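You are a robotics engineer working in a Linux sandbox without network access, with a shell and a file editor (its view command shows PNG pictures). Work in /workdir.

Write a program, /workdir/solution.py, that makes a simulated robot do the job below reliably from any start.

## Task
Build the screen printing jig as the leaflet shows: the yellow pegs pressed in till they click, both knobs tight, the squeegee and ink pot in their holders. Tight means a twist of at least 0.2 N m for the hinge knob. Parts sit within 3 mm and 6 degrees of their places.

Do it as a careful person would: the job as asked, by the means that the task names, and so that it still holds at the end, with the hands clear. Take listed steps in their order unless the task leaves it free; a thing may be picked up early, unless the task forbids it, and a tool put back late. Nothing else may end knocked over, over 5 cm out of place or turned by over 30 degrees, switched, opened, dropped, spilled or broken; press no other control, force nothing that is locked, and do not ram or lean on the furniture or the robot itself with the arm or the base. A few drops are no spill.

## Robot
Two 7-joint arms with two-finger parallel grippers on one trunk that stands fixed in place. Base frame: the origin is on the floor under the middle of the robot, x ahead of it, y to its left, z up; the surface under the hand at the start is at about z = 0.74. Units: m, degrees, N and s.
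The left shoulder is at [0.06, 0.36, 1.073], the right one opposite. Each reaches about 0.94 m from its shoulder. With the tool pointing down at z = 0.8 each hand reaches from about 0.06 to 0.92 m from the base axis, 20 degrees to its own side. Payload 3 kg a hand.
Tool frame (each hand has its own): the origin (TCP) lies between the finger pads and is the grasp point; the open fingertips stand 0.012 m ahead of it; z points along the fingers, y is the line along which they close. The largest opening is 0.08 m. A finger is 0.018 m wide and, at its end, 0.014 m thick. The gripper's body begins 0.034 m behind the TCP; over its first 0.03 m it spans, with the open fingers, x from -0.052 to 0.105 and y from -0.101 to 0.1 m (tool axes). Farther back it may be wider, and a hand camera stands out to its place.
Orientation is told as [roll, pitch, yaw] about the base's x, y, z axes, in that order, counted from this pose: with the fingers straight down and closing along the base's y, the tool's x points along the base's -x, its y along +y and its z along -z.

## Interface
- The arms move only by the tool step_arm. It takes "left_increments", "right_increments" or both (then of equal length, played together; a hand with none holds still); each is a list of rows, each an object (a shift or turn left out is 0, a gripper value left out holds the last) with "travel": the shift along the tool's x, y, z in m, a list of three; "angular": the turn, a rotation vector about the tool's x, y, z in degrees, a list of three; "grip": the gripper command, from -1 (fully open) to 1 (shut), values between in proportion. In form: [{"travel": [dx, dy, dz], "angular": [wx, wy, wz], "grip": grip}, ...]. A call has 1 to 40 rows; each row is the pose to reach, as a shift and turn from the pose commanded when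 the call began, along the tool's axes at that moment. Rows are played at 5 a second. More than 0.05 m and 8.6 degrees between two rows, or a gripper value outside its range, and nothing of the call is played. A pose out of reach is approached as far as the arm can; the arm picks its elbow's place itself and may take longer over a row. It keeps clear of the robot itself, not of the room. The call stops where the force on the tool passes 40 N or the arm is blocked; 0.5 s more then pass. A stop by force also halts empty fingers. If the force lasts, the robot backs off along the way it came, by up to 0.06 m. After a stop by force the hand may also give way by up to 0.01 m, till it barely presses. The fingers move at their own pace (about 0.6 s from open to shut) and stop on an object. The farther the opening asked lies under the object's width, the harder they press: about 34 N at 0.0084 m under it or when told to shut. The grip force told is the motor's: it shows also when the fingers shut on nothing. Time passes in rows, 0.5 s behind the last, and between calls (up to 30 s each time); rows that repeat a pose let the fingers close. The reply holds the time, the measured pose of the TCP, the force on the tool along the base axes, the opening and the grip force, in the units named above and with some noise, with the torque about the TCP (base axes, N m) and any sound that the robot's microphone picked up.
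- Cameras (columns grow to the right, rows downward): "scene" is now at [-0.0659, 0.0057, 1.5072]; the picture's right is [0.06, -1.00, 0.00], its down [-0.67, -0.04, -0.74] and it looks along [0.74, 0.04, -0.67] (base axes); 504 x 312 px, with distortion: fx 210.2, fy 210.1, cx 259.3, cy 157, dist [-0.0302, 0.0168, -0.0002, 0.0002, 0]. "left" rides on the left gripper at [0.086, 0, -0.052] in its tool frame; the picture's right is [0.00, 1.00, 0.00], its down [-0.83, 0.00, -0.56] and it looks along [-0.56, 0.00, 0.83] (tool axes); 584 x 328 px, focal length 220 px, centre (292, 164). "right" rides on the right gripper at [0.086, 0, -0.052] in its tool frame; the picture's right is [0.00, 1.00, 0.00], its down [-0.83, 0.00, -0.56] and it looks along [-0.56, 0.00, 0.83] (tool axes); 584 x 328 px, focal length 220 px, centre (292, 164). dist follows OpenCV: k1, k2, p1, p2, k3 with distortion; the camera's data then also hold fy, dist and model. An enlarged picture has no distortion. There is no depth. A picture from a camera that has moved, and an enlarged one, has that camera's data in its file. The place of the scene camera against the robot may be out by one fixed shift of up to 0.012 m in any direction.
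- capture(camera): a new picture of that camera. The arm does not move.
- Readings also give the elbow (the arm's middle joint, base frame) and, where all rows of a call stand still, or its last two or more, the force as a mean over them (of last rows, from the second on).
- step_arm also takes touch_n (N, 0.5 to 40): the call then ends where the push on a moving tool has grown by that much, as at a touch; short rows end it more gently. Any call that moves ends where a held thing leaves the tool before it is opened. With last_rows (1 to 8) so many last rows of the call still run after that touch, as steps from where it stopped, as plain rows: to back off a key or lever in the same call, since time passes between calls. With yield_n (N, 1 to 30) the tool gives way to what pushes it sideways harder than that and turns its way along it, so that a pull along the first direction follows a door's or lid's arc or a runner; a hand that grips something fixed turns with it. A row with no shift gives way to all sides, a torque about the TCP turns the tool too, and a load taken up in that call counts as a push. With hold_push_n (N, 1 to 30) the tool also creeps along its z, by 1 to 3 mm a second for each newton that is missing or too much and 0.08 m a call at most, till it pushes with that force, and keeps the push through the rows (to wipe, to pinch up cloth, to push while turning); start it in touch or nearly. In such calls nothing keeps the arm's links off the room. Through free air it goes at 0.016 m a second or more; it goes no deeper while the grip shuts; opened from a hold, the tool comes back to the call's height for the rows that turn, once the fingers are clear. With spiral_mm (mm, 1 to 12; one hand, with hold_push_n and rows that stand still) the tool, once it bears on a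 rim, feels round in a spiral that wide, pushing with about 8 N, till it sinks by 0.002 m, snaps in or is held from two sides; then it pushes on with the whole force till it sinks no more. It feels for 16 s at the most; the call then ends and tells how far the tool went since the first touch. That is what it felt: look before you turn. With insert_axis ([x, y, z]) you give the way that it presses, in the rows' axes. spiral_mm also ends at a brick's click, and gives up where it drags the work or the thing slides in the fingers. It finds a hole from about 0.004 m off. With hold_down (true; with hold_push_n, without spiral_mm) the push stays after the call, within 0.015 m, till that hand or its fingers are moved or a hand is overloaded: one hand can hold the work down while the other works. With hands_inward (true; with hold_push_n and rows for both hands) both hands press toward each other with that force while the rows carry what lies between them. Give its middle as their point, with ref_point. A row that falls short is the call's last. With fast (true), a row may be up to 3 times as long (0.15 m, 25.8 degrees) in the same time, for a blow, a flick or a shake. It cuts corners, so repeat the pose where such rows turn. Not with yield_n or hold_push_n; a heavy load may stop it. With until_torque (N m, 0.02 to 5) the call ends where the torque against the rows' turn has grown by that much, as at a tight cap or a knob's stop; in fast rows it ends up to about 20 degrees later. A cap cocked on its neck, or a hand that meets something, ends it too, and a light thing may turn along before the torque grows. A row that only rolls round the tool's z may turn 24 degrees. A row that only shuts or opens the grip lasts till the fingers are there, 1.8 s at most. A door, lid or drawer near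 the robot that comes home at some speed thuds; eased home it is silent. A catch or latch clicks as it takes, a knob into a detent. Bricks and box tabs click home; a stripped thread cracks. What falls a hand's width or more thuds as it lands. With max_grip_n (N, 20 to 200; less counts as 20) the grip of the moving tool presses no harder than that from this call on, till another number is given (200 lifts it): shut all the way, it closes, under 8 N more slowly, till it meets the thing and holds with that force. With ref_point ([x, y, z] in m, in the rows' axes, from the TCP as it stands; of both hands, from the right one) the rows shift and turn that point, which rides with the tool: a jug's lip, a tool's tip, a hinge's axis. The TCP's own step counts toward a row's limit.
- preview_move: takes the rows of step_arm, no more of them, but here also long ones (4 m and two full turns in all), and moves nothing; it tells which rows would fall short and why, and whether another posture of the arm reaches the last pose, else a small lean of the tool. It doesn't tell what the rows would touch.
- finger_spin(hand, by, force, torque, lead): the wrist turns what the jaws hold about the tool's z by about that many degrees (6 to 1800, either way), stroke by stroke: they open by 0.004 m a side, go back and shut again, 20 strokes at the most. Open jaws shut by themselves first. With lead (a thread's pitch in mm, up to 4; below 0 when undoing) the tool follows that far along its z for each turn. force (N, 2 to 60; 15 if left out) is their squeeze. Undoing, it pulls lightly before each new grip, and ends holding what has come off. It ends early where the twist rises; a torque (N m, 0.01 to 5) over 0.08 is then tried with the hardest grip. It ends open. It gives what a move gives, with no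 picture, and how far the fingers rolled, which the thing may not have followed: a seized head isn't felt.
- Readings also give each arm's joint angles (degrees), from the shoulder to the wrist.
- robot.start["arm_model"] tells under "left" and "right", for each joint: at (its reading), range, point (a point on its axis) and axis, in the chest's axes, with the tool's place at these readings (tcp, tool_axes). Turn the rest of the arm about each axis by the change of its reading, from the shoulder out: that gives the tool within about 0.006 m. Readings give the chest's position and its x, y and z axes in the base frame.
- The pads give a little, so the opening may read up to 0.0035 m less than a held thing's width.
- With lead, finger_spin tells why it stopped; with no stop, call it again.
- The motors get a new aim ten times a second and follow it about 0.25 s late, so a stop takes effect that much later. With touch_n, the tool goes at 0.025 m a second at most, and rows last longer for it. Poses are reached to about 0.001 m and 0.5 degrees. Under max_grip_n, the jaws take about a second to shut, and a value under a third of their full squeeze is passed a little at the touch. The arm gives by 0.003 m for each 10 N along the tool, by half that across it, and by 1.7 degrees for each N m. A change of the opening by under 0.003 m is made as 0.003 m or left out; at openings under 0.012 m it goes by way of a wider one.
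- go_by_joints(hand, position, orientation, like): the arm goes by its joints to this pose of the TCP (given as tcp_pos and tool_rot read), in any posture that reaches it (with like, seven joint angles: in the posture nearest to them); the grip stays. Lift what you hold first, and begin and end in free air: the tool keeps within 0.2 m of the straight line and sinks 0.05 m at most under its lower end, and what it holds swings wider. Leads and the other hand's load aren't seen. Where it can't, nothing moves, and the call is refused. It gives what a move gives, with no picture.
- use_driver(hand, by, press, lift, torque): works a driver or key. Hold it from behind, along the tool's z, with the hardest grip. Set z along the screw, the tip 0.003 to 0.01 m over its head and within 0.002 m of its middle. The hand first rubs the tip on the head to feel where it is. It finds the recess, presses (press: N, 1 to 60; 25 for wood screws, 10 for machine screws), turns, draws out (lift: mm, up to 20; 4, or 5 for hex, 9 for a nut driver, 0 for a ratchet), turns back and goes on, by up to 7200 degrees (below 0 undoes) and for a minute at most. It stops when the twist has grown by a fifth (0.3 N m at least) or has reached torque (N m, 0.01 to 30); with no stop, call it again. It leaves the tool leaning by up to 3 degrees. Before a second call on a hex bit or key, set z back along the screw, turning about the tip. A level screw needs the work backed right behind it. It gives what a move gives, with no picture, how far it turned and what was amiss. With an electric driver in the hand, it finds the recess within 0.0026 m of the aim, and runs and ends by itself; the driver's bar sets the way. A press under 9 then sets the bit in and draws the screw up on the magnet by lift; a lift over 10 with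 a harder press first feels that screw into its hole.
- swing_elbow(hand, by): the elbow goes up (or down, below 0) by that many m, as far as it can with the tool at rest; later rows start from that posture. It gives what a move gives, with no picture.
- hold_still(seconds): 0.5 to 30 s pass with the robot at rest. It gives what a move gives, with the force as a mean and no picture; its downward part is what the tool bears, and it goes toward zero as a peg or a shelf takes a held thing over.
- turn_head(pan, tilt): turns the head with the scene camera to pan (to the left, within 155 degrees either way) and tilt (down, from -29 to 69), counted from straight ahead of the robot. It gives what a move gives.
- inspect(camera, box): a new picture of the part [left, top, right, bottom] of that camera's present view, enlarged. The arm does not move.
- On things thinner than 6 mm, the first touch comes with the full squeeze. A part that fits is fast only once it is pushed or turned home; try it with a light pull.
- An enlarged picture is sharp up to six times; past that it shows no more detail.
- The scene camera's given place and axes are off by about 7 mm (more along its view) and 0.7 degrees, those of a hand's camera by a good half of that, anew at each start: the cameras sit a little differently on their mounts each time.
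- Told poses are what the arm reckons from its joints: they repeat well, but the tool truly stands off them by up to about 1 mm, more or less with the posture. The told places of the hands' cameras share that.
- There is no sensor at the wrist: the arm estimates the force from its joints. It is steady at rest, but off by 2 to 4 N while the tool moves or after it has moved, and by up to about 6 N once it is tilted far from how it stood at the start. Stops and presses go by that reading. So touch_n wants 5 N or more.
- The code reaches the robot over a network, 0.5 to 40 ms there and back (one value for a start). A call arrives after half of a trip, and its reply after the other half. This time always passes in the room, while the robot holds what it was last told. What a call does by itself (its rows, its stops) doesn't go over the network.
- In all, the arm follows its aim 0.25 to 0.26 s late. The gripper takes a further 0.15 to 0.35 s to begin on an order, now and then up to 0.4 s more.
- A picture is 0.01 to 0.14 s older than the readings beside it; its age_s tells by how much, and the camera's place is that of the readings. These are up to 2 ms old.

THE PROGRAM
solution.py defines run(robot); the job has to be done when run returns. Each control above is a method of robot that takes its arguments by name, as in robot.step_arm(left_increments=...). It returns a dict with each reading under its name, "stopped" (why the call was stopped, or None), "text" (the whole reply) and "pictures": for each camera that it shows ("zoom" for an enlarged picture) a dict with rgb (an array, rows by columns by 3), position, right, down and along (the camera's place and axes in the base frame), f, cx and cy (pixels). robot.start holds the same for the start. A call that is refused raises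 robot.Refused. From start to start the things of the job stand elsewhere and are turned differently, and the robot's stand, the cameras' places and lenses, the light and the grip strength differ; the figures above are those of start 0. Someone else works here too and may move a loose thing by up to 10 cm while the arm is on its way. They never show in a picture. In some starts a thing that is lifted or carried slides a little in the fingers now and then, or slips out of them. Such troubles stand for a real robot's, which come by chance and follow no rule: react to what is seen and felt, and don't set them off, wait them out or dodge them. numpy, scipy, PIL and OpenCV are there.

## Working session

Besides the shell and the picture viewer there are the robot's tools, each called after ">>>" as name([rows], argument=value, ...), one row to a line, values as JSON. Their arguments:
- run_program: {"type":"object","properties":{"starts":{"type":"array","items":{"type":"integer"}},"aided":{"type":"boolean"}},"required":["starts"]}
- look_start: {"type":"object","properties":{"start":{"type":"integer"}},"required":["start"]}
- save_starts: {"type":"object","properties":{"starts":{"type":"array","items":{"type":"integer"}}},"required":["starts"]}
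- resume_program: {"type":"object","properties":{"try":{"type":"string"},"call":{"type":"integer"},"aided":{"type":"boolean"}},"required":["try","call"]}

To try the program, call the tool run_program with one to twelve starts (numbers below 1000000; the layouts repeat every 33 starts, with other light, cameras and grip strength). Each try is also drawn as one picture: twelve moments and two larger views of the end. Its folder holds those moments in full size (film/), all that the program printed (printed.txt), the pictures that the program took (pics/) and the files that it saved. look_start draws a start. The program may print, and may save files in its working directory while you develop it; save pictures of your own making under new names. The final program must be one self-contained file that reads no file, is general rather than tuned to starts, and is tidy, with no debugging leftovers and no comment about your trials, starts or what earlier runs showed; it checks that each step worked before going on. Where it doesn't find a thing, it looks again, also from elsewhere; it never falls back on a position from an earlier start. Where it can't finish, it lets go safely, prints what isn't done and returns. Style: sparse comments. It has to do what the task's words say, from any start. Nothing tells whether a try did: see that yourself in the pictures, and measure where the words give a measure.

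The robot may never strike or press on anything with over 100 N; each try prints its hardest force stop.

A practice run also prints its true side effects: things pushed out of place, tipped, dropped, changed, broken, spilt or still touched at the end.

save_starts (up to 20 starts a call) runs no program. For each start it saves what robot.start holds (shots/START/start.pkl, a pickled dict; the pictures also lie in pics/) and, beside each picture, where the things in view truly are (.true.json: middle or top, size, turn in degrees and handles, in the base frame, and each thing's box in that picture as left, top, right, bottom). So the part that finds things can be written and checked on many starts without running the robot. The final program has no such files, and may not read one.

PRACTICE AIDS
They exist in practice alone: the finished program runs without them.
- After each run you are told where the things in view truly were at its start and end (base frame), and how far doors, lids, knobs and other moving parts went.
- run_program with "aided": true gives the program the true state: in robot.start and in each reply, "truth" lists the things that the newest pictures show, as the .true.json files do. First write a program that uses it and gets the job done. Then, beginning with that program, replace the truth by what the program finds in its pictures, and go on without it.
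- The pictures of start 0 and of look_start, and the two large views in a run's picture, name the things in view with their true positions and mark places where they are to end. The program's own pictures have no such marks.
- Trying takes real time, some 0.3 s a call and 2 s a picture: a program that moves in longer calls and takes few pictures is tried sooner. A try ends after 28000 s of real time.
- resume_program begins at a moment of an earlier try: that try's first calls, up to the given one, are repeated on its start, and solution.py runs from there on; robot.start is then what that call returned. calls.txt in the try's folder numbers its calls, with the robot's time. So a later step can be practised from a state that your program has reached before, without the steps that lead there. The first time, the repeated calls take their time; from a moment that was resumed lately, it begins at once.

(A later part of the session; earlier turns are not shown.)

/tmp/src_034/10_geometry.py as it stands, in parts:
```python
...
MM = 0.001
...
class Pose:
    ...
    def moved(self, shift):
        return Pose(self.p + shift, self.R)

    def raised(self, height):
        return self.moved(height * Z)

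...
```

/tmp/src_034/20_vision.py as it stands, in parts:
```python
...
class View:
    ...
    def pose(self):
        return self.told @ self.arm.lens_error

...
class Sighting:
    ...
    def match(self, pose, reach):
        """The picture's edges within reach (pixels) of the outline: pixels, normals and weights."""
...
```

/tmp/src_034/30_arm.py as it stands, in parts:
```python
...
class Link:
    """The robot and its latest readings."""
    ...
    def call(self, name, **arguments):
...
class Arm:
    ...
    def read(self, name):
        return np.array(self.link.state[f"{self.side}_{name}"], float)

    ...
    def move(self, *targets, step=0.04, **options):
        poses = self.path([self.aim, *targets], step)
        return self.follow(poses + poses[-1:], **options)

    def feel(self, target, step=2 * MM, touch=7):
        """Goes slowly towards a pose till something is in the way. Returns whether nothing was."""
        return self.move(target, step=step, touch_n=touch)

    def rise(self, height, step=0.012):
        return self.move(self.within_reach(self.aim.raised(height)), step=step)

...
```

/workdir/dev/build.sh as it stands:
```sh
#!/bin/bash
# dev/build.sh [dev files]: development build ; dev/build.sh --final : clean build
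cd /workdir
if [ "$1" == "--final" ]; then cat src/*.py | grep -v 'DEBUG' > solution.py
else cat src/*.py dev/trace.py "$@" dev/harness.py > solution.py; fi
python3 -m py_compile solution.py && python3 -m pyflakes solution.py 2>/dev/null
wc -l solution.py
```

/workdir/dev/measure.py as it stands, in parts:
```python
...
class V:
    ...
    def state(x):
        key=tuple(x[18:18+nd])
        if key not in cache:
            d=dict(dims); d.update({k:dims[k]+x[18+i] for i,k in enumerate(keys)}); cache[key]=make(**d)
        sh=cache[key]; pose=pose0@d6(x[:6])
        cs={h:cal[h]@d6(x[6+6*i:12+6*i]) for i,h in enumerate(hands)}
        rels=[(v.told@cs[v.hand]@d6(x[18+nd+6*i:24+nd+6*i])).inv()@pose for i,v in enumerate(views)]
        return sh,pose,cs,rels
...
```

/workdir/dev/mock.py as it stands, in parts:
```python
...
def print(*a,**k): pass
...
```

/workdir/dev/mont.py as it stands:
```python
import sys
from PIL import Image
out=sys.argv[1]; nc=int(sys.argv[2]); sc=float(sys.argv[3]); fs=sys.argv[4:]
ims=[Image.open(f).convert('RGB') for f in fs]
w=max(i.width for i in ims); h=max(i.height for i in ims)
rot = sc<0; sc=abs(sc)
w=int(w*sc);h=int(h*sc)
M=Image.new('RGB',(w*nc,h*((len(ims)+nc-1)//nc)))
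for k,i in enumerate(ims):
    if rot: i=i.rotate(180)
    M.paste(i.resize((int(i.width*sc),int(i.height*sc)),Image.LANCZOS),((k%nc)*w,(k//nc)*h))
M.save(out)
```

```bash
cd /workdir; ls runs/034_start54 runs/034_start59; echo; grep -n "finger_spin" runs/034_start54/calls.txt; echo; grep -n finger_spin runs/034_start59/calls.txt; grep -vE "^[0-9]+ [0-9.]+ s [a-z_]+$" runs/034_start59/calls.txt | head; tail -45 runs/034_start59/calls.txt | awk '{printf "%s %s %s | ", $1,$2,$4} END {print ""}'; cmp solution.py /tmp/final_v3.py && echo same
```

```text
runs/034_start54:
calls.txt
film
film.png
pics
printed.txt
solution.py

runs/034_start59:
calls.txt
film
film.png
pics
printed.txt
solution.py

470:470 866.8 s finger_spin
471:471 940.2 s finger_spin
472:472 969.8 s finger_spin
473:473 971.8 s finger_spin
485:485 1011.2 s finger_spin
520:520 1129.2 s finger_spin
521:521 1192.2 s finger_spin
522:522 1228.2 s finger_spin

566:566 1009.6 s finger_spin
567:567 1070.7 s finger_spin
568:568 1105.1 s finger_spin
597:597 1212.1 s finger_spin
598:598 1272.9 s finger_spin
599:599 1306.7 s finger_spin
659 1426.0 step_arm | 660 1427.5 step_arm | 661 1428.4 step_arm | 662 1430.3 step_arm | 663 1431.4 step_arm | 664 1435.1 step_arm | 665 1440.3 go_by_joints | 666 1441.1 go_by_joints | 667 1444.8 step_arm | 668 1444.8 inspect | 669 1444.8 inspect | 670 1446.0 step_arm | 671 1449.2 step_arm | 672 1453.3 step_arm | 673 1457.4 step_arm | 674 1458.5 step_arm | 675 1460.4 step_arm | 676 1460.4 inspect | 677 1460.4 inspect | 678 1466.4 step_arm | 679 1468.0 go_by_joints | 680 1471.7 step_arm | 681 1475.8 step_arm | 682 1480.9 step_arm | 683 1482.2 step_arm | 684 1483.9 step_arm | 685 1487.3 step_arm | 686 1487.3 inspect | 687 1488.3 step_arm | 688 1488.3 inspect | 689 1492.2 step_arm | 690 1496.3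 step_arm | 691 1499.2 step_arm | 692 1500.3 step_arm | 693 1502.0 step_arm | 694 1505.5 step_arm | 695 1505.5 inspect | 696 1506.6 step_arm | 697 1506.6 inspect | 698 1506.6 inspect | 699 1506.6 inspect | 700 1506.7 inspect | 701 1506.7 inspect | 702 1510.9 step_arm | 703 1512.0 go_by_joints | 
same
```

View /workdir/runs/034_start59/film.png

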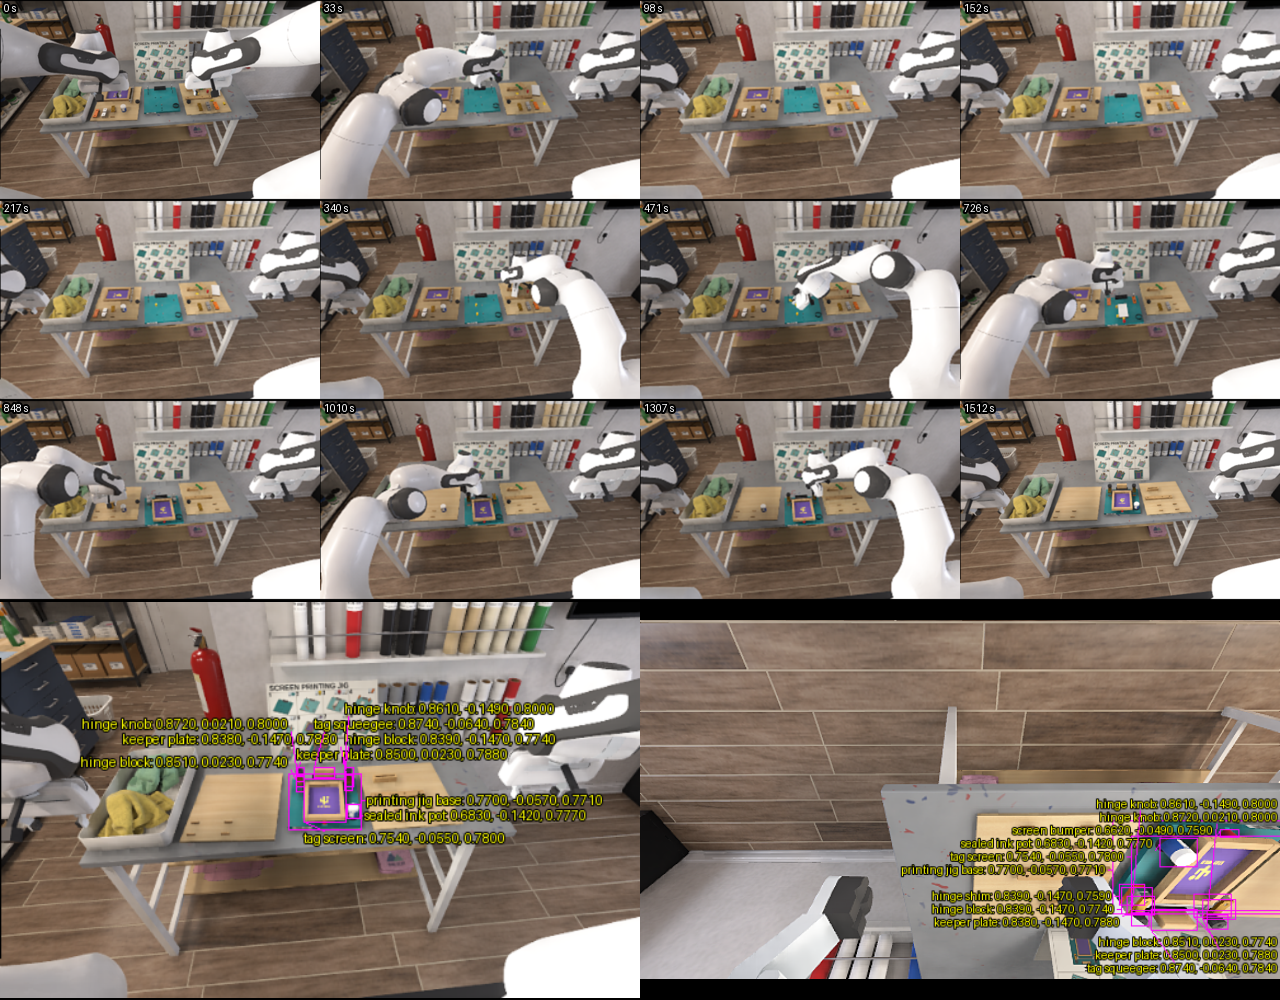

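```bash
cd /workdir && cat > dev/t_res.py <<'EOF'

def run(robot):
    print(robot.start['text'][-700:])
    robot.start={**robot.start,'pictures':{k:robot.capture(camera=k)['pictures'][k] for k in ('left','right')}}
    link=Link(robot); arm=min((Arm(link,s) for s in ('left','right')),key=lambda a:a.pose.p[2])
    def where():
        r=link.call('capture',camera=arm.side); t=[x for x in r.get('truth',[]) if 'jig base' in x['name']]
        return (np.array(t[0]['centre']),t[0]['yaw']) if t else None
    print(arm.side,arm.pose.p*1000,where())
    tool=arm.pose.raised(-0.05); print('down',arm.feel(tool,3*MM),arm.pose.p*1000,arm.read('ft_force'))
    for k in range(1,8):
        ok=arm.feel(tool.moved(X*0.015*k),4*MM,35); print(k,ok,arm.pose.p*1000,arm.read('ft_force'),link.state['stopped'],where())
        if not ok: break
    arm.move(arm.aim.moved(-0.008*X),step=0.004); arm.rise(0.05)
EOF
dev/build.sh dev/t_res.py
```

```text
2591 solution.py
```

>>> resume_program(try="034_start59", call=680, aided=true)

```text
start 59: the program ran to its end; ended at 1490 s after 20 calls; force stops 1, the hardest at 40 N; side effects: none; picture: runs/035_start59/film.png
truly, at the start (base frame, m): printing jig base middle [0.782, -0.05, 0.771], turned -90.0 degrees; screen bumper middle [0.82, -0.385, 0.761], turned 126.0 degrees; tag platen middle [0.835, -0.45, 0.755], turned -105.0 degrees; hinge shim middle [0.682, 0.362, 0.76], turned -94.0 degrees; hinge block middle [0.678, 0.309, 0.759], turned -94.0 degrees; keeper plate middle [0.715, 0.263, 0.757], turned -82.0 degrees; hinge shim middle [0.677, -0.401, 0.76], turned -90.0 degrees; hinge block middle [0.677, -0.348, 0.759], turned -90.0 degrees; keeper plate middle [0.677, -0.295, 0.759], turned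 -90.0 degrees; tag screen middle [0.859, 0.24, 0.756], turned 177.0 degrees; tag squeegee middle [0.893, -0.356, 0.757], turned -156.0 degrees; sealed ink pot middle [0.7, 0.193, 0.77], turned -141.0 degrees; register peg middle [0.698, -0.463, 0.755], turned -161.0 degrees; register peg middle [0.732, -0.389, 0.755], turned -106.0 degrees; register peg middle [0.815, -0.308, 0.755], turned -113.0 degrees; hinge knob middle [0.766, 0.108, 0.757], turned -165.0 degrees
truly, at the end (base frame, m): printing jig base middle [0.775, -0.05, 0.771], turned -88.0 degrees; screen bumper middle [0.667, -0.053, 0.759], turned 109.0 degrees; hinge shim middle [0.847, 0.038, 0.759], turned -88.0 degrees; hinge block middle [0.847, 0.038, 0.774], turned -88.0 degrees; keeper plate middle [0.847, 0.039, 0.788], turned -88.0 degrees; hinge shim middle [0.853, -0.131, 0.759], turned -88.0 degrees; hinge block middle [0.853, -0.131, 0.774], turned -88.0 degrees; tag screen middle [0.759, -0.049, 0.78], turned -88.0 degrees; tag squeegee middle [0.879, -0.046, 0.784], turned -88.0 degrees; sealed ink pot middle [0.698, -0.142, 0.777], turned -161.0 degrees; hinge knob middle [0.869, 0.039, 0.8], turned -171.0 degrees; jig fittings board middle [0.792, -0.345, 0.755], turned -90.0 degrees; screen board middle [0.789, 0.24, 0.748], turned -94.0 degrees; small yellow t-shirt middle [0.746, 0.558, 0.775], its own corners (two of the hem, then the upper outer ends) [[0.669, 0.551, 0.745], [0.741, 0.561, 0.745], [0.797, 0.457, 0.745], [0.692, 0.633, 0.745]], the middle of its top edge [0.831, 0.534, 0.749], 21% lying open; printing jig leaflet middle [1.1, -0.083, 0.873], turned -91.0 degrees
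que: [0.04, -0.04, -0.11]
left_grip_width: 0.08
left_finger_force: 0.0
left_joint angles: [-22.2, -16.4, 0.5, 144.7, 0.1, 51.5, -21.9]
left_elbow: [0.0513, 0.355, 1.3989]
right_tcp_pos: [0.5439, -0.0582, 0.8066]
right_tool_rot: [-0.1, 0.1, 1.7]
right_ft_force: [1.4, 1.7, 0.2]
right_torque: [-0.24, -0.01, 0.08]
right_grip_width: 0.08
right_finger_force: 0.0
right_joint angles: [35.3, 28.9, -3.2, 122.2, 3.2, 29.1, 28.1]
right_elbow: [0.246, -0.2341, 1.3102]
right joints allow a turn about the tool's z of: [130.0, -280.0]
chest position: [-0.0002, 0.0, 1.0729]
chest axes: [[1.0, 0.0001, 0.0], [-0.0001, 1.0, 0.0], [0.0, 0.0, 1.0]]
head pan, tilt: [-5.0, 42.7]
stops so far: 1, the hardest at 40 N
right [543.9 -58.2 806.6] (array([ 0.68, -0.05,  0.77]), -90.0)
down True [544.5 -58.2 757.3] [ 2.5  2.4 -0.4]
1 True [554.2 -58.5 756.8] [-13.6   1.2   4.6] None (array([ 0.68, -0.05,  0.77]), -90.0)
2 True [570.4 -58.4 756.5] [-12.5   0.3   3.1] None (array([ 0.7 , -0.05,  0.77]), -89.0)
3 True [587.2 -58.  756.5] [-12.7   1.8   3. ] None (array([ 0.72, -0.05,  0.77]), -88.0)
4 True [601.5 -57.1 756.3] [-15.2   2.2   5.2] None (array([ 0.73, -0.05,  0.77]), -88.0)
5 True [617.7 -57.1 756.3] [-14.2   4.1   1.5] None (array([ 0.75, -0.05,  0.77]), -88.0)
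6 True [633.6 -58.1 756.6] [-12.8   4.2   1.9] None (array([ 0.76, -0.05,  0.77]), -88.0)
7 True [646.3 -57.6 756.8] [-19.6   2.4   5.2] None (array([ 0.78, -0.05,  0.77]), -88.0)
```

```bash
cd /workdir; ls runs/034_start59/pics/*.png | tail -12 | tr '\n' ' ' | sed 's#runs/034_start59/pics/##g'; F=$(ls runs/034_start59/pics/*.png | tail -10); python3 dev/mont.py /tmp/m.png 2 0.9 $(echo "$F" | sed -n '2p;3p;4p;5p'); cat > dev/t_res.py <<'EOF'

def run(robot):
    t=robot.start['text']; print('\n'.join(l for l in t.split('\n') if not re.match('left_|chest|head|right_(elbow|joint)|right joints',l)))
    r=robot.capture(camera='scene'); print([(x['name'],x['centre'],x['yaw']) for x in r.get('truth',[]) if 'jig base' in x['name'] or 'board' in x['name']])
EOF
dev/build.sh dev/t_res.py
```

```text
726_zoom.png 727_zoom.png 735_zoom.png 736_zoom.png 745_zoom.png 747_zoom.png 754_zoom.png 756_zoom.png 757_zoom.png 758_zoom.png 759_zoom.png 760_zoom.png 2581 solution.py
```

View /tmp/m.png

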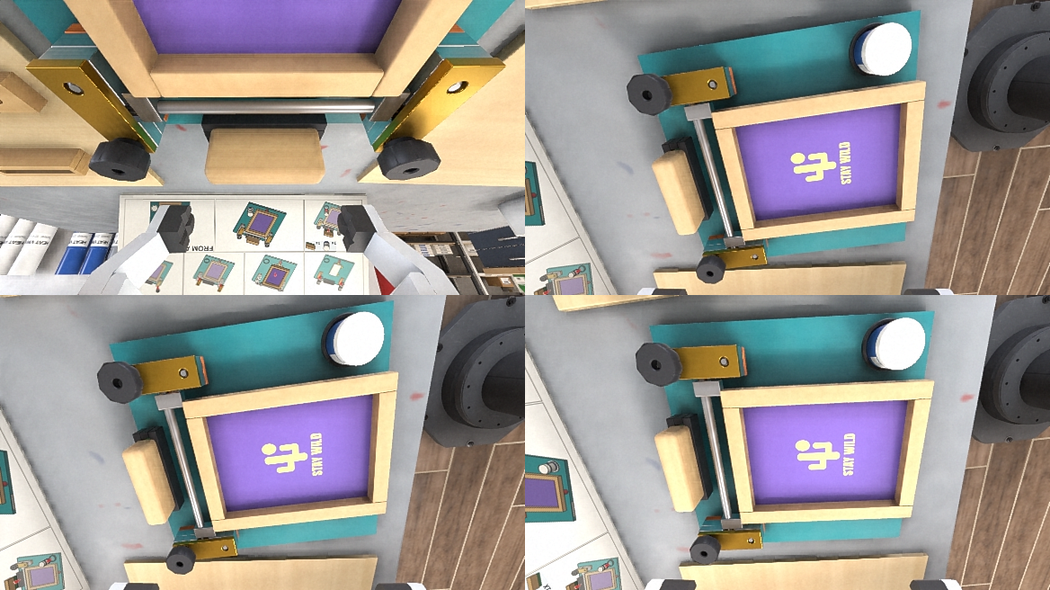

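>>> resume_program(try="034_start59", call=682, aided=true)

```text
start 59: the program ran to its end; ended at 1481 s after 1 calls; force stops 1, the hardest at 40 N; side effects: tp base is still touched; picture: runs/036_start59/film.png
truly, at the start (base frame, m): printing jig base middle [0.782, -0.05, 0.771], turned -90.0 degrees; screen bumper middle [0.82, -0.385, 0.761], turned 126.0 degrees; tag platen middle [0.835, -0.45, 0.755], turned -105.0 degrees; hinge shim middle [0.682, 0.362, 0.76], turned -94.0 degrees; hinge block middle [0.678, 0.309, 0.759], turned -94.0 degrees; keeper plate middle [0.715, 0.263, 0.757], turned -82.0 degrees; hinge shim middle [0.677, -0.401, 0.76], turned -90.0 degrees; hinge block middle [0.677, -0.348, 0.759], turned -90.0 degrees; keeper plate middle [0.677, -0.295, 0.759], turned -90.0 degrees; tag screen middle [0.859, 0.24, 0.756], turned 177.0 degrees; tag squeegee middle [0.893, -0.356, 0.757], turned -156.0 degrees; sealed ink pot middle [0.7, 0.193, 0.77], turned -141.0 degrees; register peg middle [0.698, -0.463, 0.755], turned -161.0 degrees; register peg middle [0.732, -0.389, 0.755], turned -106.0 degrees; register peg middle [0.815, -0.308, 0.755], turned -113.0 degrees; hinge knob middle [0.766, 0.108, 0.757], turned -165.0 degrees
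truly, at the end (base frame, m): printing jig base middle [0.749, -0.047, 0.771], turned -88.0 degrees; screen bumper middle [0.641, -0.05, 0.759], turned 109.0 degrees; tag platen middle [0.726, -0.047, 0.762], turned -88.0 degrees; hinge shim middle [0.821, 0.041, 0.759], turned -88.0 degrees; hinge block middle [0.821, 0.041, 0.774], turned -88.0 degrees; keeper plate middle [0.82, 0.041, 0.788], turned -88.0 degrees; tag screen middle [0.733, -0.047, 0.78], turned -88.0 degrees; tag squeegee middle [0.853, -0.043, 0.784], turned -88.0 degrees; register peg middle [0.685, -0.013, 0.758], turned -47.0 degrees; hinge knob middle [0.843, 0.042, 0.8], turned -171.0 degrees; jig fittings board middle [0.792, -0.345, 0.755], turned -90.0 degrees; screen board middle [0.789, 0.24, 0.748], turned -94.0 degrees; small yellow t-shirt middle [0.746, 0.558, 0.775], its own corners (two of the hem, then the upper outer ends) [[0.669, 0.551, 0.745], [0.741, 0.561, 0.745], [0.797, 0.457, 0.745], [0.692, 0.633, 0.745]], the middle of its top edge [0.831, 0.534, 0.749], 21% lying open
time_s: 1480.9
right_tcp_pos: [0.6201, -0.0539, 0.7576]
right_tool_rot: [-0.1, 0.7, 2.3]
right_ft_force: [-0.4, 2.8, -0.5]
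right_torque: [-0.28, -0.08, 0.18]
right_grip_width: 0.08
right_finger_force: 0.0
stops so far: 2, the hardest at 40 N
stopped in row 23 (right hand): the force on the tool passed its limit at 40 N (the readings are from after the stop); the commanded pose is now the measured one
[('printing jig base', [0.749, -0.047, 0.771], -88.0), ('jig fittings board', [0.792, -0.345, 0.755], -90.0), ('screen board', [0.789, 0.24, 0.748], -94.0)]
```

>>> resume_program(try="034_start54", call=485, aided=true)

```text
start 54: the program ran to its end; ended at 1011 s after 1 calls; force stops 0; side effects: none; picture: runs/037_start54/film.png
truly, at the start (base frame, m): printing jig base middle [0.782, 0.05, 0.771], turned -90.0 degrees; screen bumper middle [0.777, -0.294, 0.764], turned -88.0 degrees; tag platen middle [0.831, -0.363, 0.755], turned -3.0 degrees; hinge shim middle [0.698, 0.443, 0.758], turned 89.0 degrees; hinge block middle [0.704, 0.302, 0.759], turned 81.0 degrees; keeper plate middle [0.677, 0.354, 0.759], turned -90.0 degrees; hinge shim middle [0.759, -0.385, 0.752], turned -21.0 degrees; hinge block middle [0.679, -0.294, 0.759], turned 27.0 degrees; keeper plate middle [0.679, -0.207, 0.759], turned -88.0 degrees; tag screen middle [0.868, 0.343, 0.756], turned -167.0 degrees; tag squeegee middle [0.854, -0.261, 0.775], turned -15.0 degrees; sealed ink pot middle [0.705, 0.209, 0.77], turned -85.0 degrees; register peg middle [0.773, -0.144, 0.763], turned -88.0 degrees; register peg middle [0.736, -0.269, 0.755], turned 175.0 degrees; register peg middle [0.775, -0.244, 0.763], turned -88.0 degrees; hinge knob middle [0.722, 0.488, 0.757], turned -77.0 degrees
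truly, at the end (base frame, m): printing jig base middle [0.687, 0.053, 0.771], turned -90.0 degrees; screen bumper middle [0.579, 0.054, 0.759], turned -145.0 degrees; tag platen middle [0.665, 0.054, 0.762], turned -91.0 degrees; hinge shim middle [0.763, 0.139, 0.759], turned 90.0 degrees; hinge block middle [0.762, 0.138, 0.774], turned 90.0 degrees; keeper plate middle [0.762, 0.138, 0.788], turned -90.0 degrees; hinge shim middle [0.762, -0.032, 0.759], turned -90.0 degrees; hinge block middle [0.762, -0.032, 0.774], turned -90.0 degrees; keeper plate middle [0.762, -0.032, 0.788], turned -91.0 degrees; tag screen middle [0.671, 0.053, 0.78], turned -90.0 degrees; tag squeegee middle [0.854, -0.261, 0.775], turned -15.0 degrees; sealed ink pot middle [0.705, 0.209, 0.77], turned -85.0 degrees; register peg middle [0.624, 0.09, 0.758], turned -95.0 degrees; register peg middle [0.599, 0.054, 0.759], turned -35.0 degrees; register peg middle [0.704, 0.09, 0.758], turned -91.0 degrees; hinge knob middle [0.784, 0.138, 0.8], turned -128.0 degrees
time_s: 1011.2
right_tcp_pos: [0.4603, -0.5201, 1.0204]
right_tool_rot: [-0.3, 0.1, 0.0]
right_ft_force: [-0.2, -1.0, 0.1]
right_mean force: [-0.12, -1.0, 0.01]
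right_torque: [0.03, -0.07, -0.09]
right_grip_width: 0.032
right_finger_force: 0.0
fingers rolled: 214.0
strokes: 4
stopped: the twist at the wrist rose to the torque asked for
[('printing jig base', [0.687, 0.053, 0.771], -90.0)]
```

```bash
cd /workdir && dev/build.sh --final && cmp solution.py /tmp/final_v3.py && echo identical
```

```text
2409 solution.py
identical
```

>>> run_program(starts=[60,61,62,63,64,65,66])

```text
start 60: the program ran to its end; ended at 1475 s after 696 calls; force stops 0; side effects: none; picture: runs/038_start60/film.png
truly, at the start (base frame, m): printing jig base middle [0.782, -0.05, 0.771], turned -90.0 degrees; screen bumper middle [0.742, -0.299, 0.761], turned -11.0 degrees; tag platen middle [0.864, -0.497, 0.754], turned -68.0 degrees; hinge shim middle [0.781, 0.343, 0.752], turned -121.0 degrees; hinge block middle [0.75, 0.204, 0.759], turned 104.0 degrees; keeper plate middle [0.677, 0.254, 0.759], turned -90.0 degrees; hinge shim middle [0.681, -0.459, 0.752], turned 47.0 degrees; hinge block middle [0.739, -0.475, 0.759], turned -180.0 degrees; keeper plate middle [0.677, -0.295, 0.759], turned -90.0 degrees; tag screen middle [0.924, 0.281, 0.756], turned 1.0 degrees; tag squeegee middle [0.851, -0.34, 0.775], turned -37.0 degrees; sealed ink pot middle [0.705, 0.141, 0.77], turned 165.0 degrees; register peg middle [0.808, -0.245, 0.755], turned -3.0 degrees; register peg middle [0.772, -0.285, 0.763], turned -90.0 degrees; register peg middle [0.794, -0.315, 0.755], turned 93.0 degrees; hinge knob middle [0.682, 0.212, 0.757], turned 31.0 degrees
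truly, at the end (base frame, m): printing jig base middle [0.775, -0.045, 0.771], turned -88.0 degrees; screen bumper middle [0.667, -0.05, 0.759], turned 136.0 degrees; hinge shim middle [0.847, 0.043, 0.759], turned 93.0 degrees; hinge block middle [0.847, 0.043, 0.774], turned 93.0 degrees; keeper plate middle [0.846, 0.043, 0.788], turned -87.0 degrees; hinge shim middle [0.853, -0.128, 0.759], turned 92.0 degrees; hinge block middle [0.854, -0.127, 0.774], turned 92.0 degrees; keeper plate middle [0.853, -0.127, 0.788], turned -88.0 degrees; tag screen middle [0.759, -0.046, 0.78], turned -88.0 degrees; tag squeegee middle [0.879, -0.041, 0.784], turned 92.0 degrees; sealed ink pot middle [0.698, -0.139, 0.777], turned 144.0 degrees; register peg middle [0.687, -0.049, 0.759], turned -32.0 degrees; register peg middle [0.791, -0.008, 0.758], turned -88.0 degrees; register peg middle [0.711, -0.011, 0.758], turned -74.0 degrees; hinge knob middle [0.868, 0.044, 0.8], turned 29.0 degrees; hinge knob middle [0.876, -0.126, 0.8], turned 115.0 degrees
Setback: the bumper is not where it was.
Setback: the bumper has gone from its place.
Setback: the block slipped out.
The jig is built.

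start 61: the program ran to its end; ended at 1248 s after 553 calls; force stops 0; side effects: none; picture: runs/038_start61/film.png
truly, at the start (base frame, m): printing jig base middle [0.732, -0.1, 0.771], turned -90.0 degrees; screen bumper middle [0.696, -0.479, 0.761], turned -94.0 degrees; tag platen middle [0.814, -0.514, 0.755], turned -157.0 degrees; hinge shim middle [0.627, 0.31, 0.76], turned -90.0 degrees; hinge block middle [0.627, 0.257, 0.759], turned -90.0 degrees; keeper plate middle [0.627, 0.204, 0.759], turned -90.0 degrees; hinge shim middle [0.635, -0.479, 0.752], turned 177.0 degrees; hinge block middle [0.627, -0.407, 0.759], turned -88.0 degrees; keeper plate middle [0.626, -0.354, 0.759], turned -88.0 degrees; tag screen middle [0.806, 0.246, 0.756], turned -8.0 degrees; tag squeegee middle [0.868, -0.263, 0.775], turned 49.0 degrees; sealed ink pot middle [0.637, 0.069, 0.77], turned -143.0 degrees; register peg middle [0.719, -0.292, 0.763], turned -88.0 degrees; register peg middle [0.766, -0.329, 0.755], turned 176.0 degrees; register peg middle [0.693, -0.368, 0.755], turned -8.0 degrees; hinge knob middle [0.623, 0.131, 0.757], turned 160.0 degrees
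truly, at the end (base frame, m): printing jig base middle [0.727, -0.095, 0.771], turned -88.0 degrees; screen bumper middle [0.619, -0.098, 0.759], turned -137.0 degrees; hinge shim middle [0.8, -0.008, 0.759], turned -88.0 degrees; hinge block middle [0.8, -0.008, 0.774], turned -88.0 degrees; keeper plate middle [0.799, -0.008, 0.788], turned -88.0 degrees; hinge shim middle [0.805, -0.177, 0.759], turned 92.0 degrees; hinge block middle [0.805, -0.178, 0.774], turned -88.0 degrees; keeper plate middle [0.804, -0.178, 0.788], turned -89.0 degrees; tag screen middle [0.711, -0.096, 0.78], turned -88.0 degrees; tag squeegee middle [0.831, -0.093, 0.784], turned 92.0 degrees; sealed ink pot middle [0.649, -0.189, 0.777], turned -169.0 degrees; hinge knob middle [0.821, -0.007, 0.8], turned 149.0 degrees; hinge knob middle [0.827, -0.177, 0.8], turned -121.0 degrees; small yellow t-shirt middle [0.696, 0.508, 0.775], its own corners (two of the hem, then the upper outer ends) [[0.619, 0.501, 0.745], [0.691, 0.511, 0.745], [0.747, 0.407, 0.745], [0.642, 0.583, 0.745]], the middle of its top edge [0.781, 0.484, 0.749], 21% lying open; jig fittings board middle [0.742, -0.401, 0.755], turned -88.0 degrees; shirt tote middle [0.802, 0.495, 0.77], turned -90.0 degrees
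The jig is built.

start 62: the program ran to its end; ended at 1377 s after 659 calls; force stops 0; side effects: none; picture: runs/038_start62/film.png
truly, at the start (base frame, m): printing jig base middle [0.768, 0.008, 0.771], turned -177.0 degrees; screen bumper middle [0.817, -0.294, 0.761], turned 175.0 degrees; tag platen middle [0.865, -0.422, 0.755], turned -152.0 degrees; hinge shim middle [0.682, 0.415, 0.76], turned -89.0 degrees; hinge block middle [0.683, 0.362, 0.759], turned -89.0 degrees; keeper plate middle [0.685, 0.309, 0.759], turned -89.0 degrees; hinge shim middle [0.695, -0.395, 0.752], turned 63.0 degrees; hinge block middle [0.695, -0.291, 0.759], turned 57.0 degrees; keeper plate middle [0.68, -0.238, 0.759], turned -90.0 degrees; tag screen middle [0.858, 0.304, 0.756], turned -89.0 degrees; tag squeegee middle [0.907, -0.178, 0.775], turned 76.0 degrees; sealed ink pot middle [0.688, 0.19, 0.77], turned -89.0 degrees; register peg middle [0.749, -0.173, 0.755], turned 93.0 degrees; register peg middle [0.775, -0.229, 0.763], turned -90.0 degrees; register peg middle [0.775, -0.279, 0.763], turned -90.0 degrees; hinge knob middle [0.802, 0.173, 0.757], turned 171.0 degrees
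truly, at the end (base frame, m): printing jig base middle [0.76, 0.008, 0.771], turned 178.0 degrees; screen bumper middle [0.764, 0.116, 0.759], turned -165.0 degrees; tag platen middle [0.76, 0.03, 0.762], turned -2.0 degrees; hinge shim middle [0.672, -0.064, 0.759], turned 178.0 degrees; hinge block middle [0.672, -0.063, 0.774], turned 178.0 degrees; keeper plate middle [0.673, -0.064, 0.788], turned 178.0 degrees; hinge shim middle [0.842, -0.07, 0.759], turned -2.0 degrees; hinge block middle [0.843, -0.07, 0.774], turned 178.0 degrees; keeper plate middle [0.843, -0.07, 0.788], turned -2.0 degrees; tag screen middle [0.759, 0.025, 0.78], turned 178.0 degrees; tag squeegee middle [0.755, -0.096, 0.784], turned 178.0 degrees; sealed ink pot middle [0.672, 0.091, 0.777], turned -40.0 degrees; register peg middle [0.799, 0.07, 0.759], turned -173.0 degrees; register peg middle [0.764, 0.097, 0.758], turned -114.0 degrees; register peg middle [0.796, -0.01, 0.759], turned -74.0 degrees; hinge knob middle [0.672, -0.085, 0.8], turned 153.0 degrees
Setback: the peg has gone from its place.
Setback: the screen slipped out.
The jig is built.

start 63: the program ran to its end; ended at 1550 s after 724 calls; force stops 0; side effects: none; picture: runs/038_start63/film.png
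truly, at the start (base frame, m): printing jig base middle [0.782, -0.05, 0.771], turned -90.0 degrees; screen bumper middle [0.821, -0.338, 0.761], turned 63.0 degrees; tag platen middle [0.877, -0.44, 0.755], turned -90.0 degrees; hinge shim middle [0.791, 0.36, 0.752], turned 155.0 degrees; hinge block middle [0.677, 0.307, 0.759], turned -90.0 degrees; keeper plate middle [0.698, 0.375, 0.758], turned 42.0 degrees; hinge shim middle [0.7, -0.373, 0.752], turned -55.0 degrees; hinge block middle [0.789, -0.472, 0.759], turned -3.0 degrees; keeper plate middle [0.677, -0.295, 0.759], turned -90.0 degrees; tag screen middle [0.828, 0.177, 0.756], turned -88.0 degrees; tag squeegee middle [0.905, -0.347, 0.775], turned 37.0 degrees; sealed ink pot middle [0.677, 0.135, 0.77], turned -90.0 degrees; register peg middle [0.715, -0.211, 0.755], turned 67.0 degrees; register peg middle [0.823, -0.266, 0.755], turned -82.0 degrees; register peg middle [0.772, -0.335, 0.763], turned -90.0 degrees; hinge knob middle [0.672, 0.207, 0.757], turned 61.0 degrees
truly, at the end (base frame, m): printing jig base middle [0.775, -0.046, 0.771], turned -88.0 degrees; screen bumper middle [0.667, -0.051, 0.759], turned 33.0 degrees; hinge shim middle [0.847, 0.041, 0.759], turned 92.0 degrees; hinge block middle [0.847, 0.042, 0.774], turned -88.0 degrees; keeper plate middle [0.846, 0.042, 0.788], turned -88.0 degrees; hinge shim middle [0.854, -0.129, 0.759], turned 92.0 degrees; hinge block middle [0.854, -0.129, 0.774], turned -88.0 degrees; keeper plate middle [0.853, -0.128, 0.788], turned -88.0 degrees; tag screen middle [0.759, -0.05, 0.78], turned -87.0 degrees; tag squeegee middle [0.88, -0.042, 0.784], turned 92.0 degrees; sealed ink pot middle [0.698, -0.14, 0.777], turned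 -106.0 degrees; register peg middle [0.687, -0.05, 0.758], turned 2.0 degrees; register peg middle [0.711, -0.012, 0.759], turned -75.0 degrees; hinge knob middle [0.869, 0.042, 0.8], turned 61.0 degrees; hinge knob middle [0.876, -0.128, 0.8], turned -106.0 degrees; small yellow t-shirt middle [0.747, 0.558, 0.775], its own corners (two of the hem, then the upper outer ends) [[0.669, 0.551, 0.745], [0.741, 0.561, 0.745], [0.798, 0.457, 0.745], [0.693, 0.633, 0.745]], the middle of its top edge [0.832, 0.533, 0.749], 21% lying open
Setback: the keeper has gone from its place.
Setback: the keeper can't be grasped.
Setback: the keeper can't be grasped.
Setback: the keeper has gone from its place.
The jig is built.

start 64: the program ran to its end; ended at 1299 s after 577 calls; force stops 0; side effects: none; picture: runs/038_start64/film.png
truly, at the start (base frame, m): printing jig base middle [0.782, -0.15, 0.771], turned -90.0 degrees; screen bumper middle [0.767, -0.484, 0.764], turned -93.0 degrees; tag platen middle [0.854, -0.507, 0.755], turned 82.0 degrees; hinge shim middle [0.803, 0.288, 0.752], turned 100.0 degrees; hinge block middle [0.721, 0.218, 0.759], turned 176.0 degrees; keeper plate middle [0.695, 0.122, 0.751], turned 82.0 degrees; hinge shim middle [0.789, -0.577, 0.752], turned -94.0 degrees; hinge block middle [0.709, -0.576, 0.759], turned 24.0 degrees; keeper plate middle [0.677, -0.388, 0.759], turned -93.0 degrees; tag screen middle [0.851, 0.145, 0.756], turned -90.0 degrees; tag squeegee middle [0.917, -0.405, 0.775], turned 52.0 degrees; sealed ink pot middle [0.712, 0.04, 0.77], turned -133.0 degrees; register peg middle [0.775, -0.334, 0.763], turned -93.0 degrees; register peg middle [0.815, -0.374, 0.755], turned 117.0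 degrees; register peg middle [0.799, -0.446, 0.755], turned -127.0 degrees; hinge knob middle [0.766, 0.01, 0.757], turned -91.0 degrees
truly, at the end (base frame, m): printing jig base middle [0.777, -0.148, 0.771], turned -89.0 degrees; screen bumper middle [0.668, -0.15, 0.759], turned -137.0 degrees; hinge shim middle [0.851, -0.063, 0.759], turned -89.0 degrees; hinge block middle [0.85, -0.063, 0.774], turned -89.0 degrees; keeper plate middle [0.85, -0.062, 0.788], turned 91.0 degrees; hinge shim middle [0.853, -0.232, 0.759], turned -89.0 degrees; hinge block middle [0.853, -0.232, 0.774], turned -89.0 degrees; keeper plate middle [0.853, -0.232, 0.788], turned -89.0 degrees; tag screen middle [0.761, -0.148, 0.78], turned -89.0 degrees; tag squeegee middle [0.881, -0.146, 0.784], turned 91.0 degrees; sealed ink pot middle [0.698, -0.24, 0.777], turned -132.0 degrees; register peg middle [0.793, -0.112, 0.758], turned -81.0 degrees; register peg middle [0.713, -0.113, 0.759], turned -155.0 degrees; hinge knob middle [0.872, -0.062, 0.8], turned -96.0 degrees; hinge knob middle [0.875, -0.232, 0.8], turned -94.0 degrees; small yellow t-shirt middle [0.747, 0.458, 0.775], its own corners (two of the hem, then the upper outer ends) [[0.669, 0.451, 0.745], [0.741, 0.461, 0.745], [0.797, 0.357, 0.745], [0.693, 0.533, 0.745]], the middle of its top edge [0.832, 0.433, 0.749], 21% lying open
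Setback: the platen slipped out.
The jig is built.

start 65: the program ran to its end; ended at 1382 s after 619 calls; force stops 0; side effects: none; picture: runs/038_start65/film.png
truly, at the start (base frame, m): printing jig base middle [0.732, 0.05, 0.771], turned -90.0 degrees; screen bumper middle [0.755, -0.283, 0.756], turned -91.0 degrees; tag platen middle [0.833, -0.321, 0.755], turned 103.0 degrees; hinge shim middle [0.65, 0.464, 0.76], turned -94.0 degrees; hinge block middle [0.647, 0.411, 0.759], turned -94.0 degrees; keeper plate middle [0.687, 0.329, 0.751], turned -178.0 degrees; hinge shim middle [0.625, -0.357, 0.752], turned 123.0 degrees; hinge block middle [0.627, -0.248, 0.759], turned -90.0 degrees; keeper plate middle [0.627, -0.195, 0.759], turned -90.0 degrees; tag screen middle [0.823, 0.376, 0.756], turned -1.0 degrees; tag squeegee middle [0.78, -0.115, 0.775], turned -128.0 degrees; sealed ink pot middle [0.659, 0.248, 0.77], turned 132.0 degrees; register peg middle [0.722, -0.135, 0.763], turned -90.0 degrees; register peg middle [0.689, -0.287, 0.755], turned 111.0 degrees; register peg middle [0.766, -0.216, 0.755], turned -22.0 degrees; hinge knob middle [0.639, 0.3, 0.757], turned -94.0 degrees
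truly, at the end (base frame, m): printing jig base middle [0.726, 0.046, 0.771], turned -92.0 degrees; hinge shim middle [0.805, 0.128, 0.759], turned -92.0 degrees; hinge block middle [0.804, 0.128, 0.774], turned -92.0 degrees; keeper plate middle [0.804, 0.128, 0.788], turned -92.0 degrees; hinge shim middle [0.798, -0.042, 0.759], turned 88.0 degrees; hinge block middle [0.797, -0.041, 0.774], turned -92.0 degrees; keeper plate middle [0.797, -0.041, 0.788], turned -92.0 degrees; tag screen middle [0.708, 0.047, 0.78], turned -92.0 degrees; tag squeegee middle [0.83, 0.042, 0.784], turned -92.0 degrees; sealed ink pot middle [0.642, -0.041, 0.777], turned 86.0 degrees; hinge knob middle [0.826, 0.127, 0.8], turned -107.0 degrees; hinge knob middle [0.82, -0.042, 0.8], turned -85.0 degrees; small yellow t-shirt middle [0.697, 0.658, 0.775], its own corners (two of the hem, then the upper outer ends) [[0.619, 0.651, 0.745], [0.691, 0.661, 0.745], [0.748, 0.557, 0.745], [0.643, 0.733, 0.745]], the middle of its top edge [0.782, 0.633, 0.749], 21% lying open; screen board middle [0.757, 0.342, 0.748], turned -94.0 degrees
The jig is built.

start 66: the program ran to its end; ended at 1401 s after 626 calls; force stops 0; side effects: none; picture: runs/038_start66/film.png
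truly, at the start (base frame, m): printing jig base middle [0.732, 0.05, 0.771], turned -90.0 degrees; screen bumper middle [0.697, -0.305, 0.761], turned 44.0 degrees; tag platen middle [0.837, -0.389, 0.755], turned -44.0 degrees; hinge shim middle [0.667, 0.469, 0.758], turned 94.0 degrees; hinge block middle [0.632, 0.407, 0.759], turned -89.0 degrees; keeper plate middle [0.633, 0.354, 0.759], turned -89.0 degrees; hinge shim middle [0.627, -0.356, 0.752], turned 115.0 degrees; hinge block middle [0.629, -0.251, 0.759], turned -94.0 degrees; keeper plate middle [0.633, -0.198, 0.759], turned -94.0 degrees; tag screen middle [0.873, 0.39, 0.756], turned -173.0 degrees; tag squeegee middle [0.858, -0.257, 0.757], turned 60.0 degrees; sealed ink pot middle [0.635, 0.235, 0.77], turned -89.0 degrees; register peg middle [0.731, -0.144, 0.763], turned -94.0 degrees; register peg middle [0.691, -0.2, 0.755], turned -155.0 degrees; register peg middle [0.767, -0.225, 0.755], turned 49.0 degrees; hinge knob middle [0.634, 0.295, 0.757], turned -89.0 degrees
truly, at the end (base frame, m): printing jig base middle [0.726, 0.044, 0.771], turned -93.0 degrees; screen bumper middle [0.619, 0.049, 0.759], turned 41.0 degrees; tag platen middle [0.703, 0.044, 0.762], turned -93.0 degrees; hinge shim middle [0.805, 0.124, 0.759], turned 87.0 degrees; hinge block middle [0.806, 0.125, 0.774], turned -93.0 degrees; keeper plate middle [0.806, 0.125, 0.788], turned -93.0 degrees; hinge shim middle [0.797, -0.045, 0.759], turned 87.0 degrees; hinge block middle [0.797, -0.045, 0.774], turned -93.0 degrees; keeper plate middle [0.796, -0.045, 0.788], turned -93.0 degrees; tag screen middle [0.71, 0.043, 0.78], turned -93.0 degrees; tag squeegee middle [0.83, 0.039, 0.784], turned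 -93.0 degrees; sealed ink pot middle [0.641, -0.042, 0.777], turned -121.0 degrees; register peg middle [0.745, 0.079, 0.759], turned -95.0 degrees; register peg middle [0.638, 0.048, 0.758], turned -166.0 degrees; register peg middle [0.665, 0.083, 0.759], turned 111.0 degrees; hinge knob middle [0.827, 0.123, 0.8], turned -110.0 degrees
Setback: the peg is not where it was.
Setback: the peg has gone from its place.
The jig is built.
```

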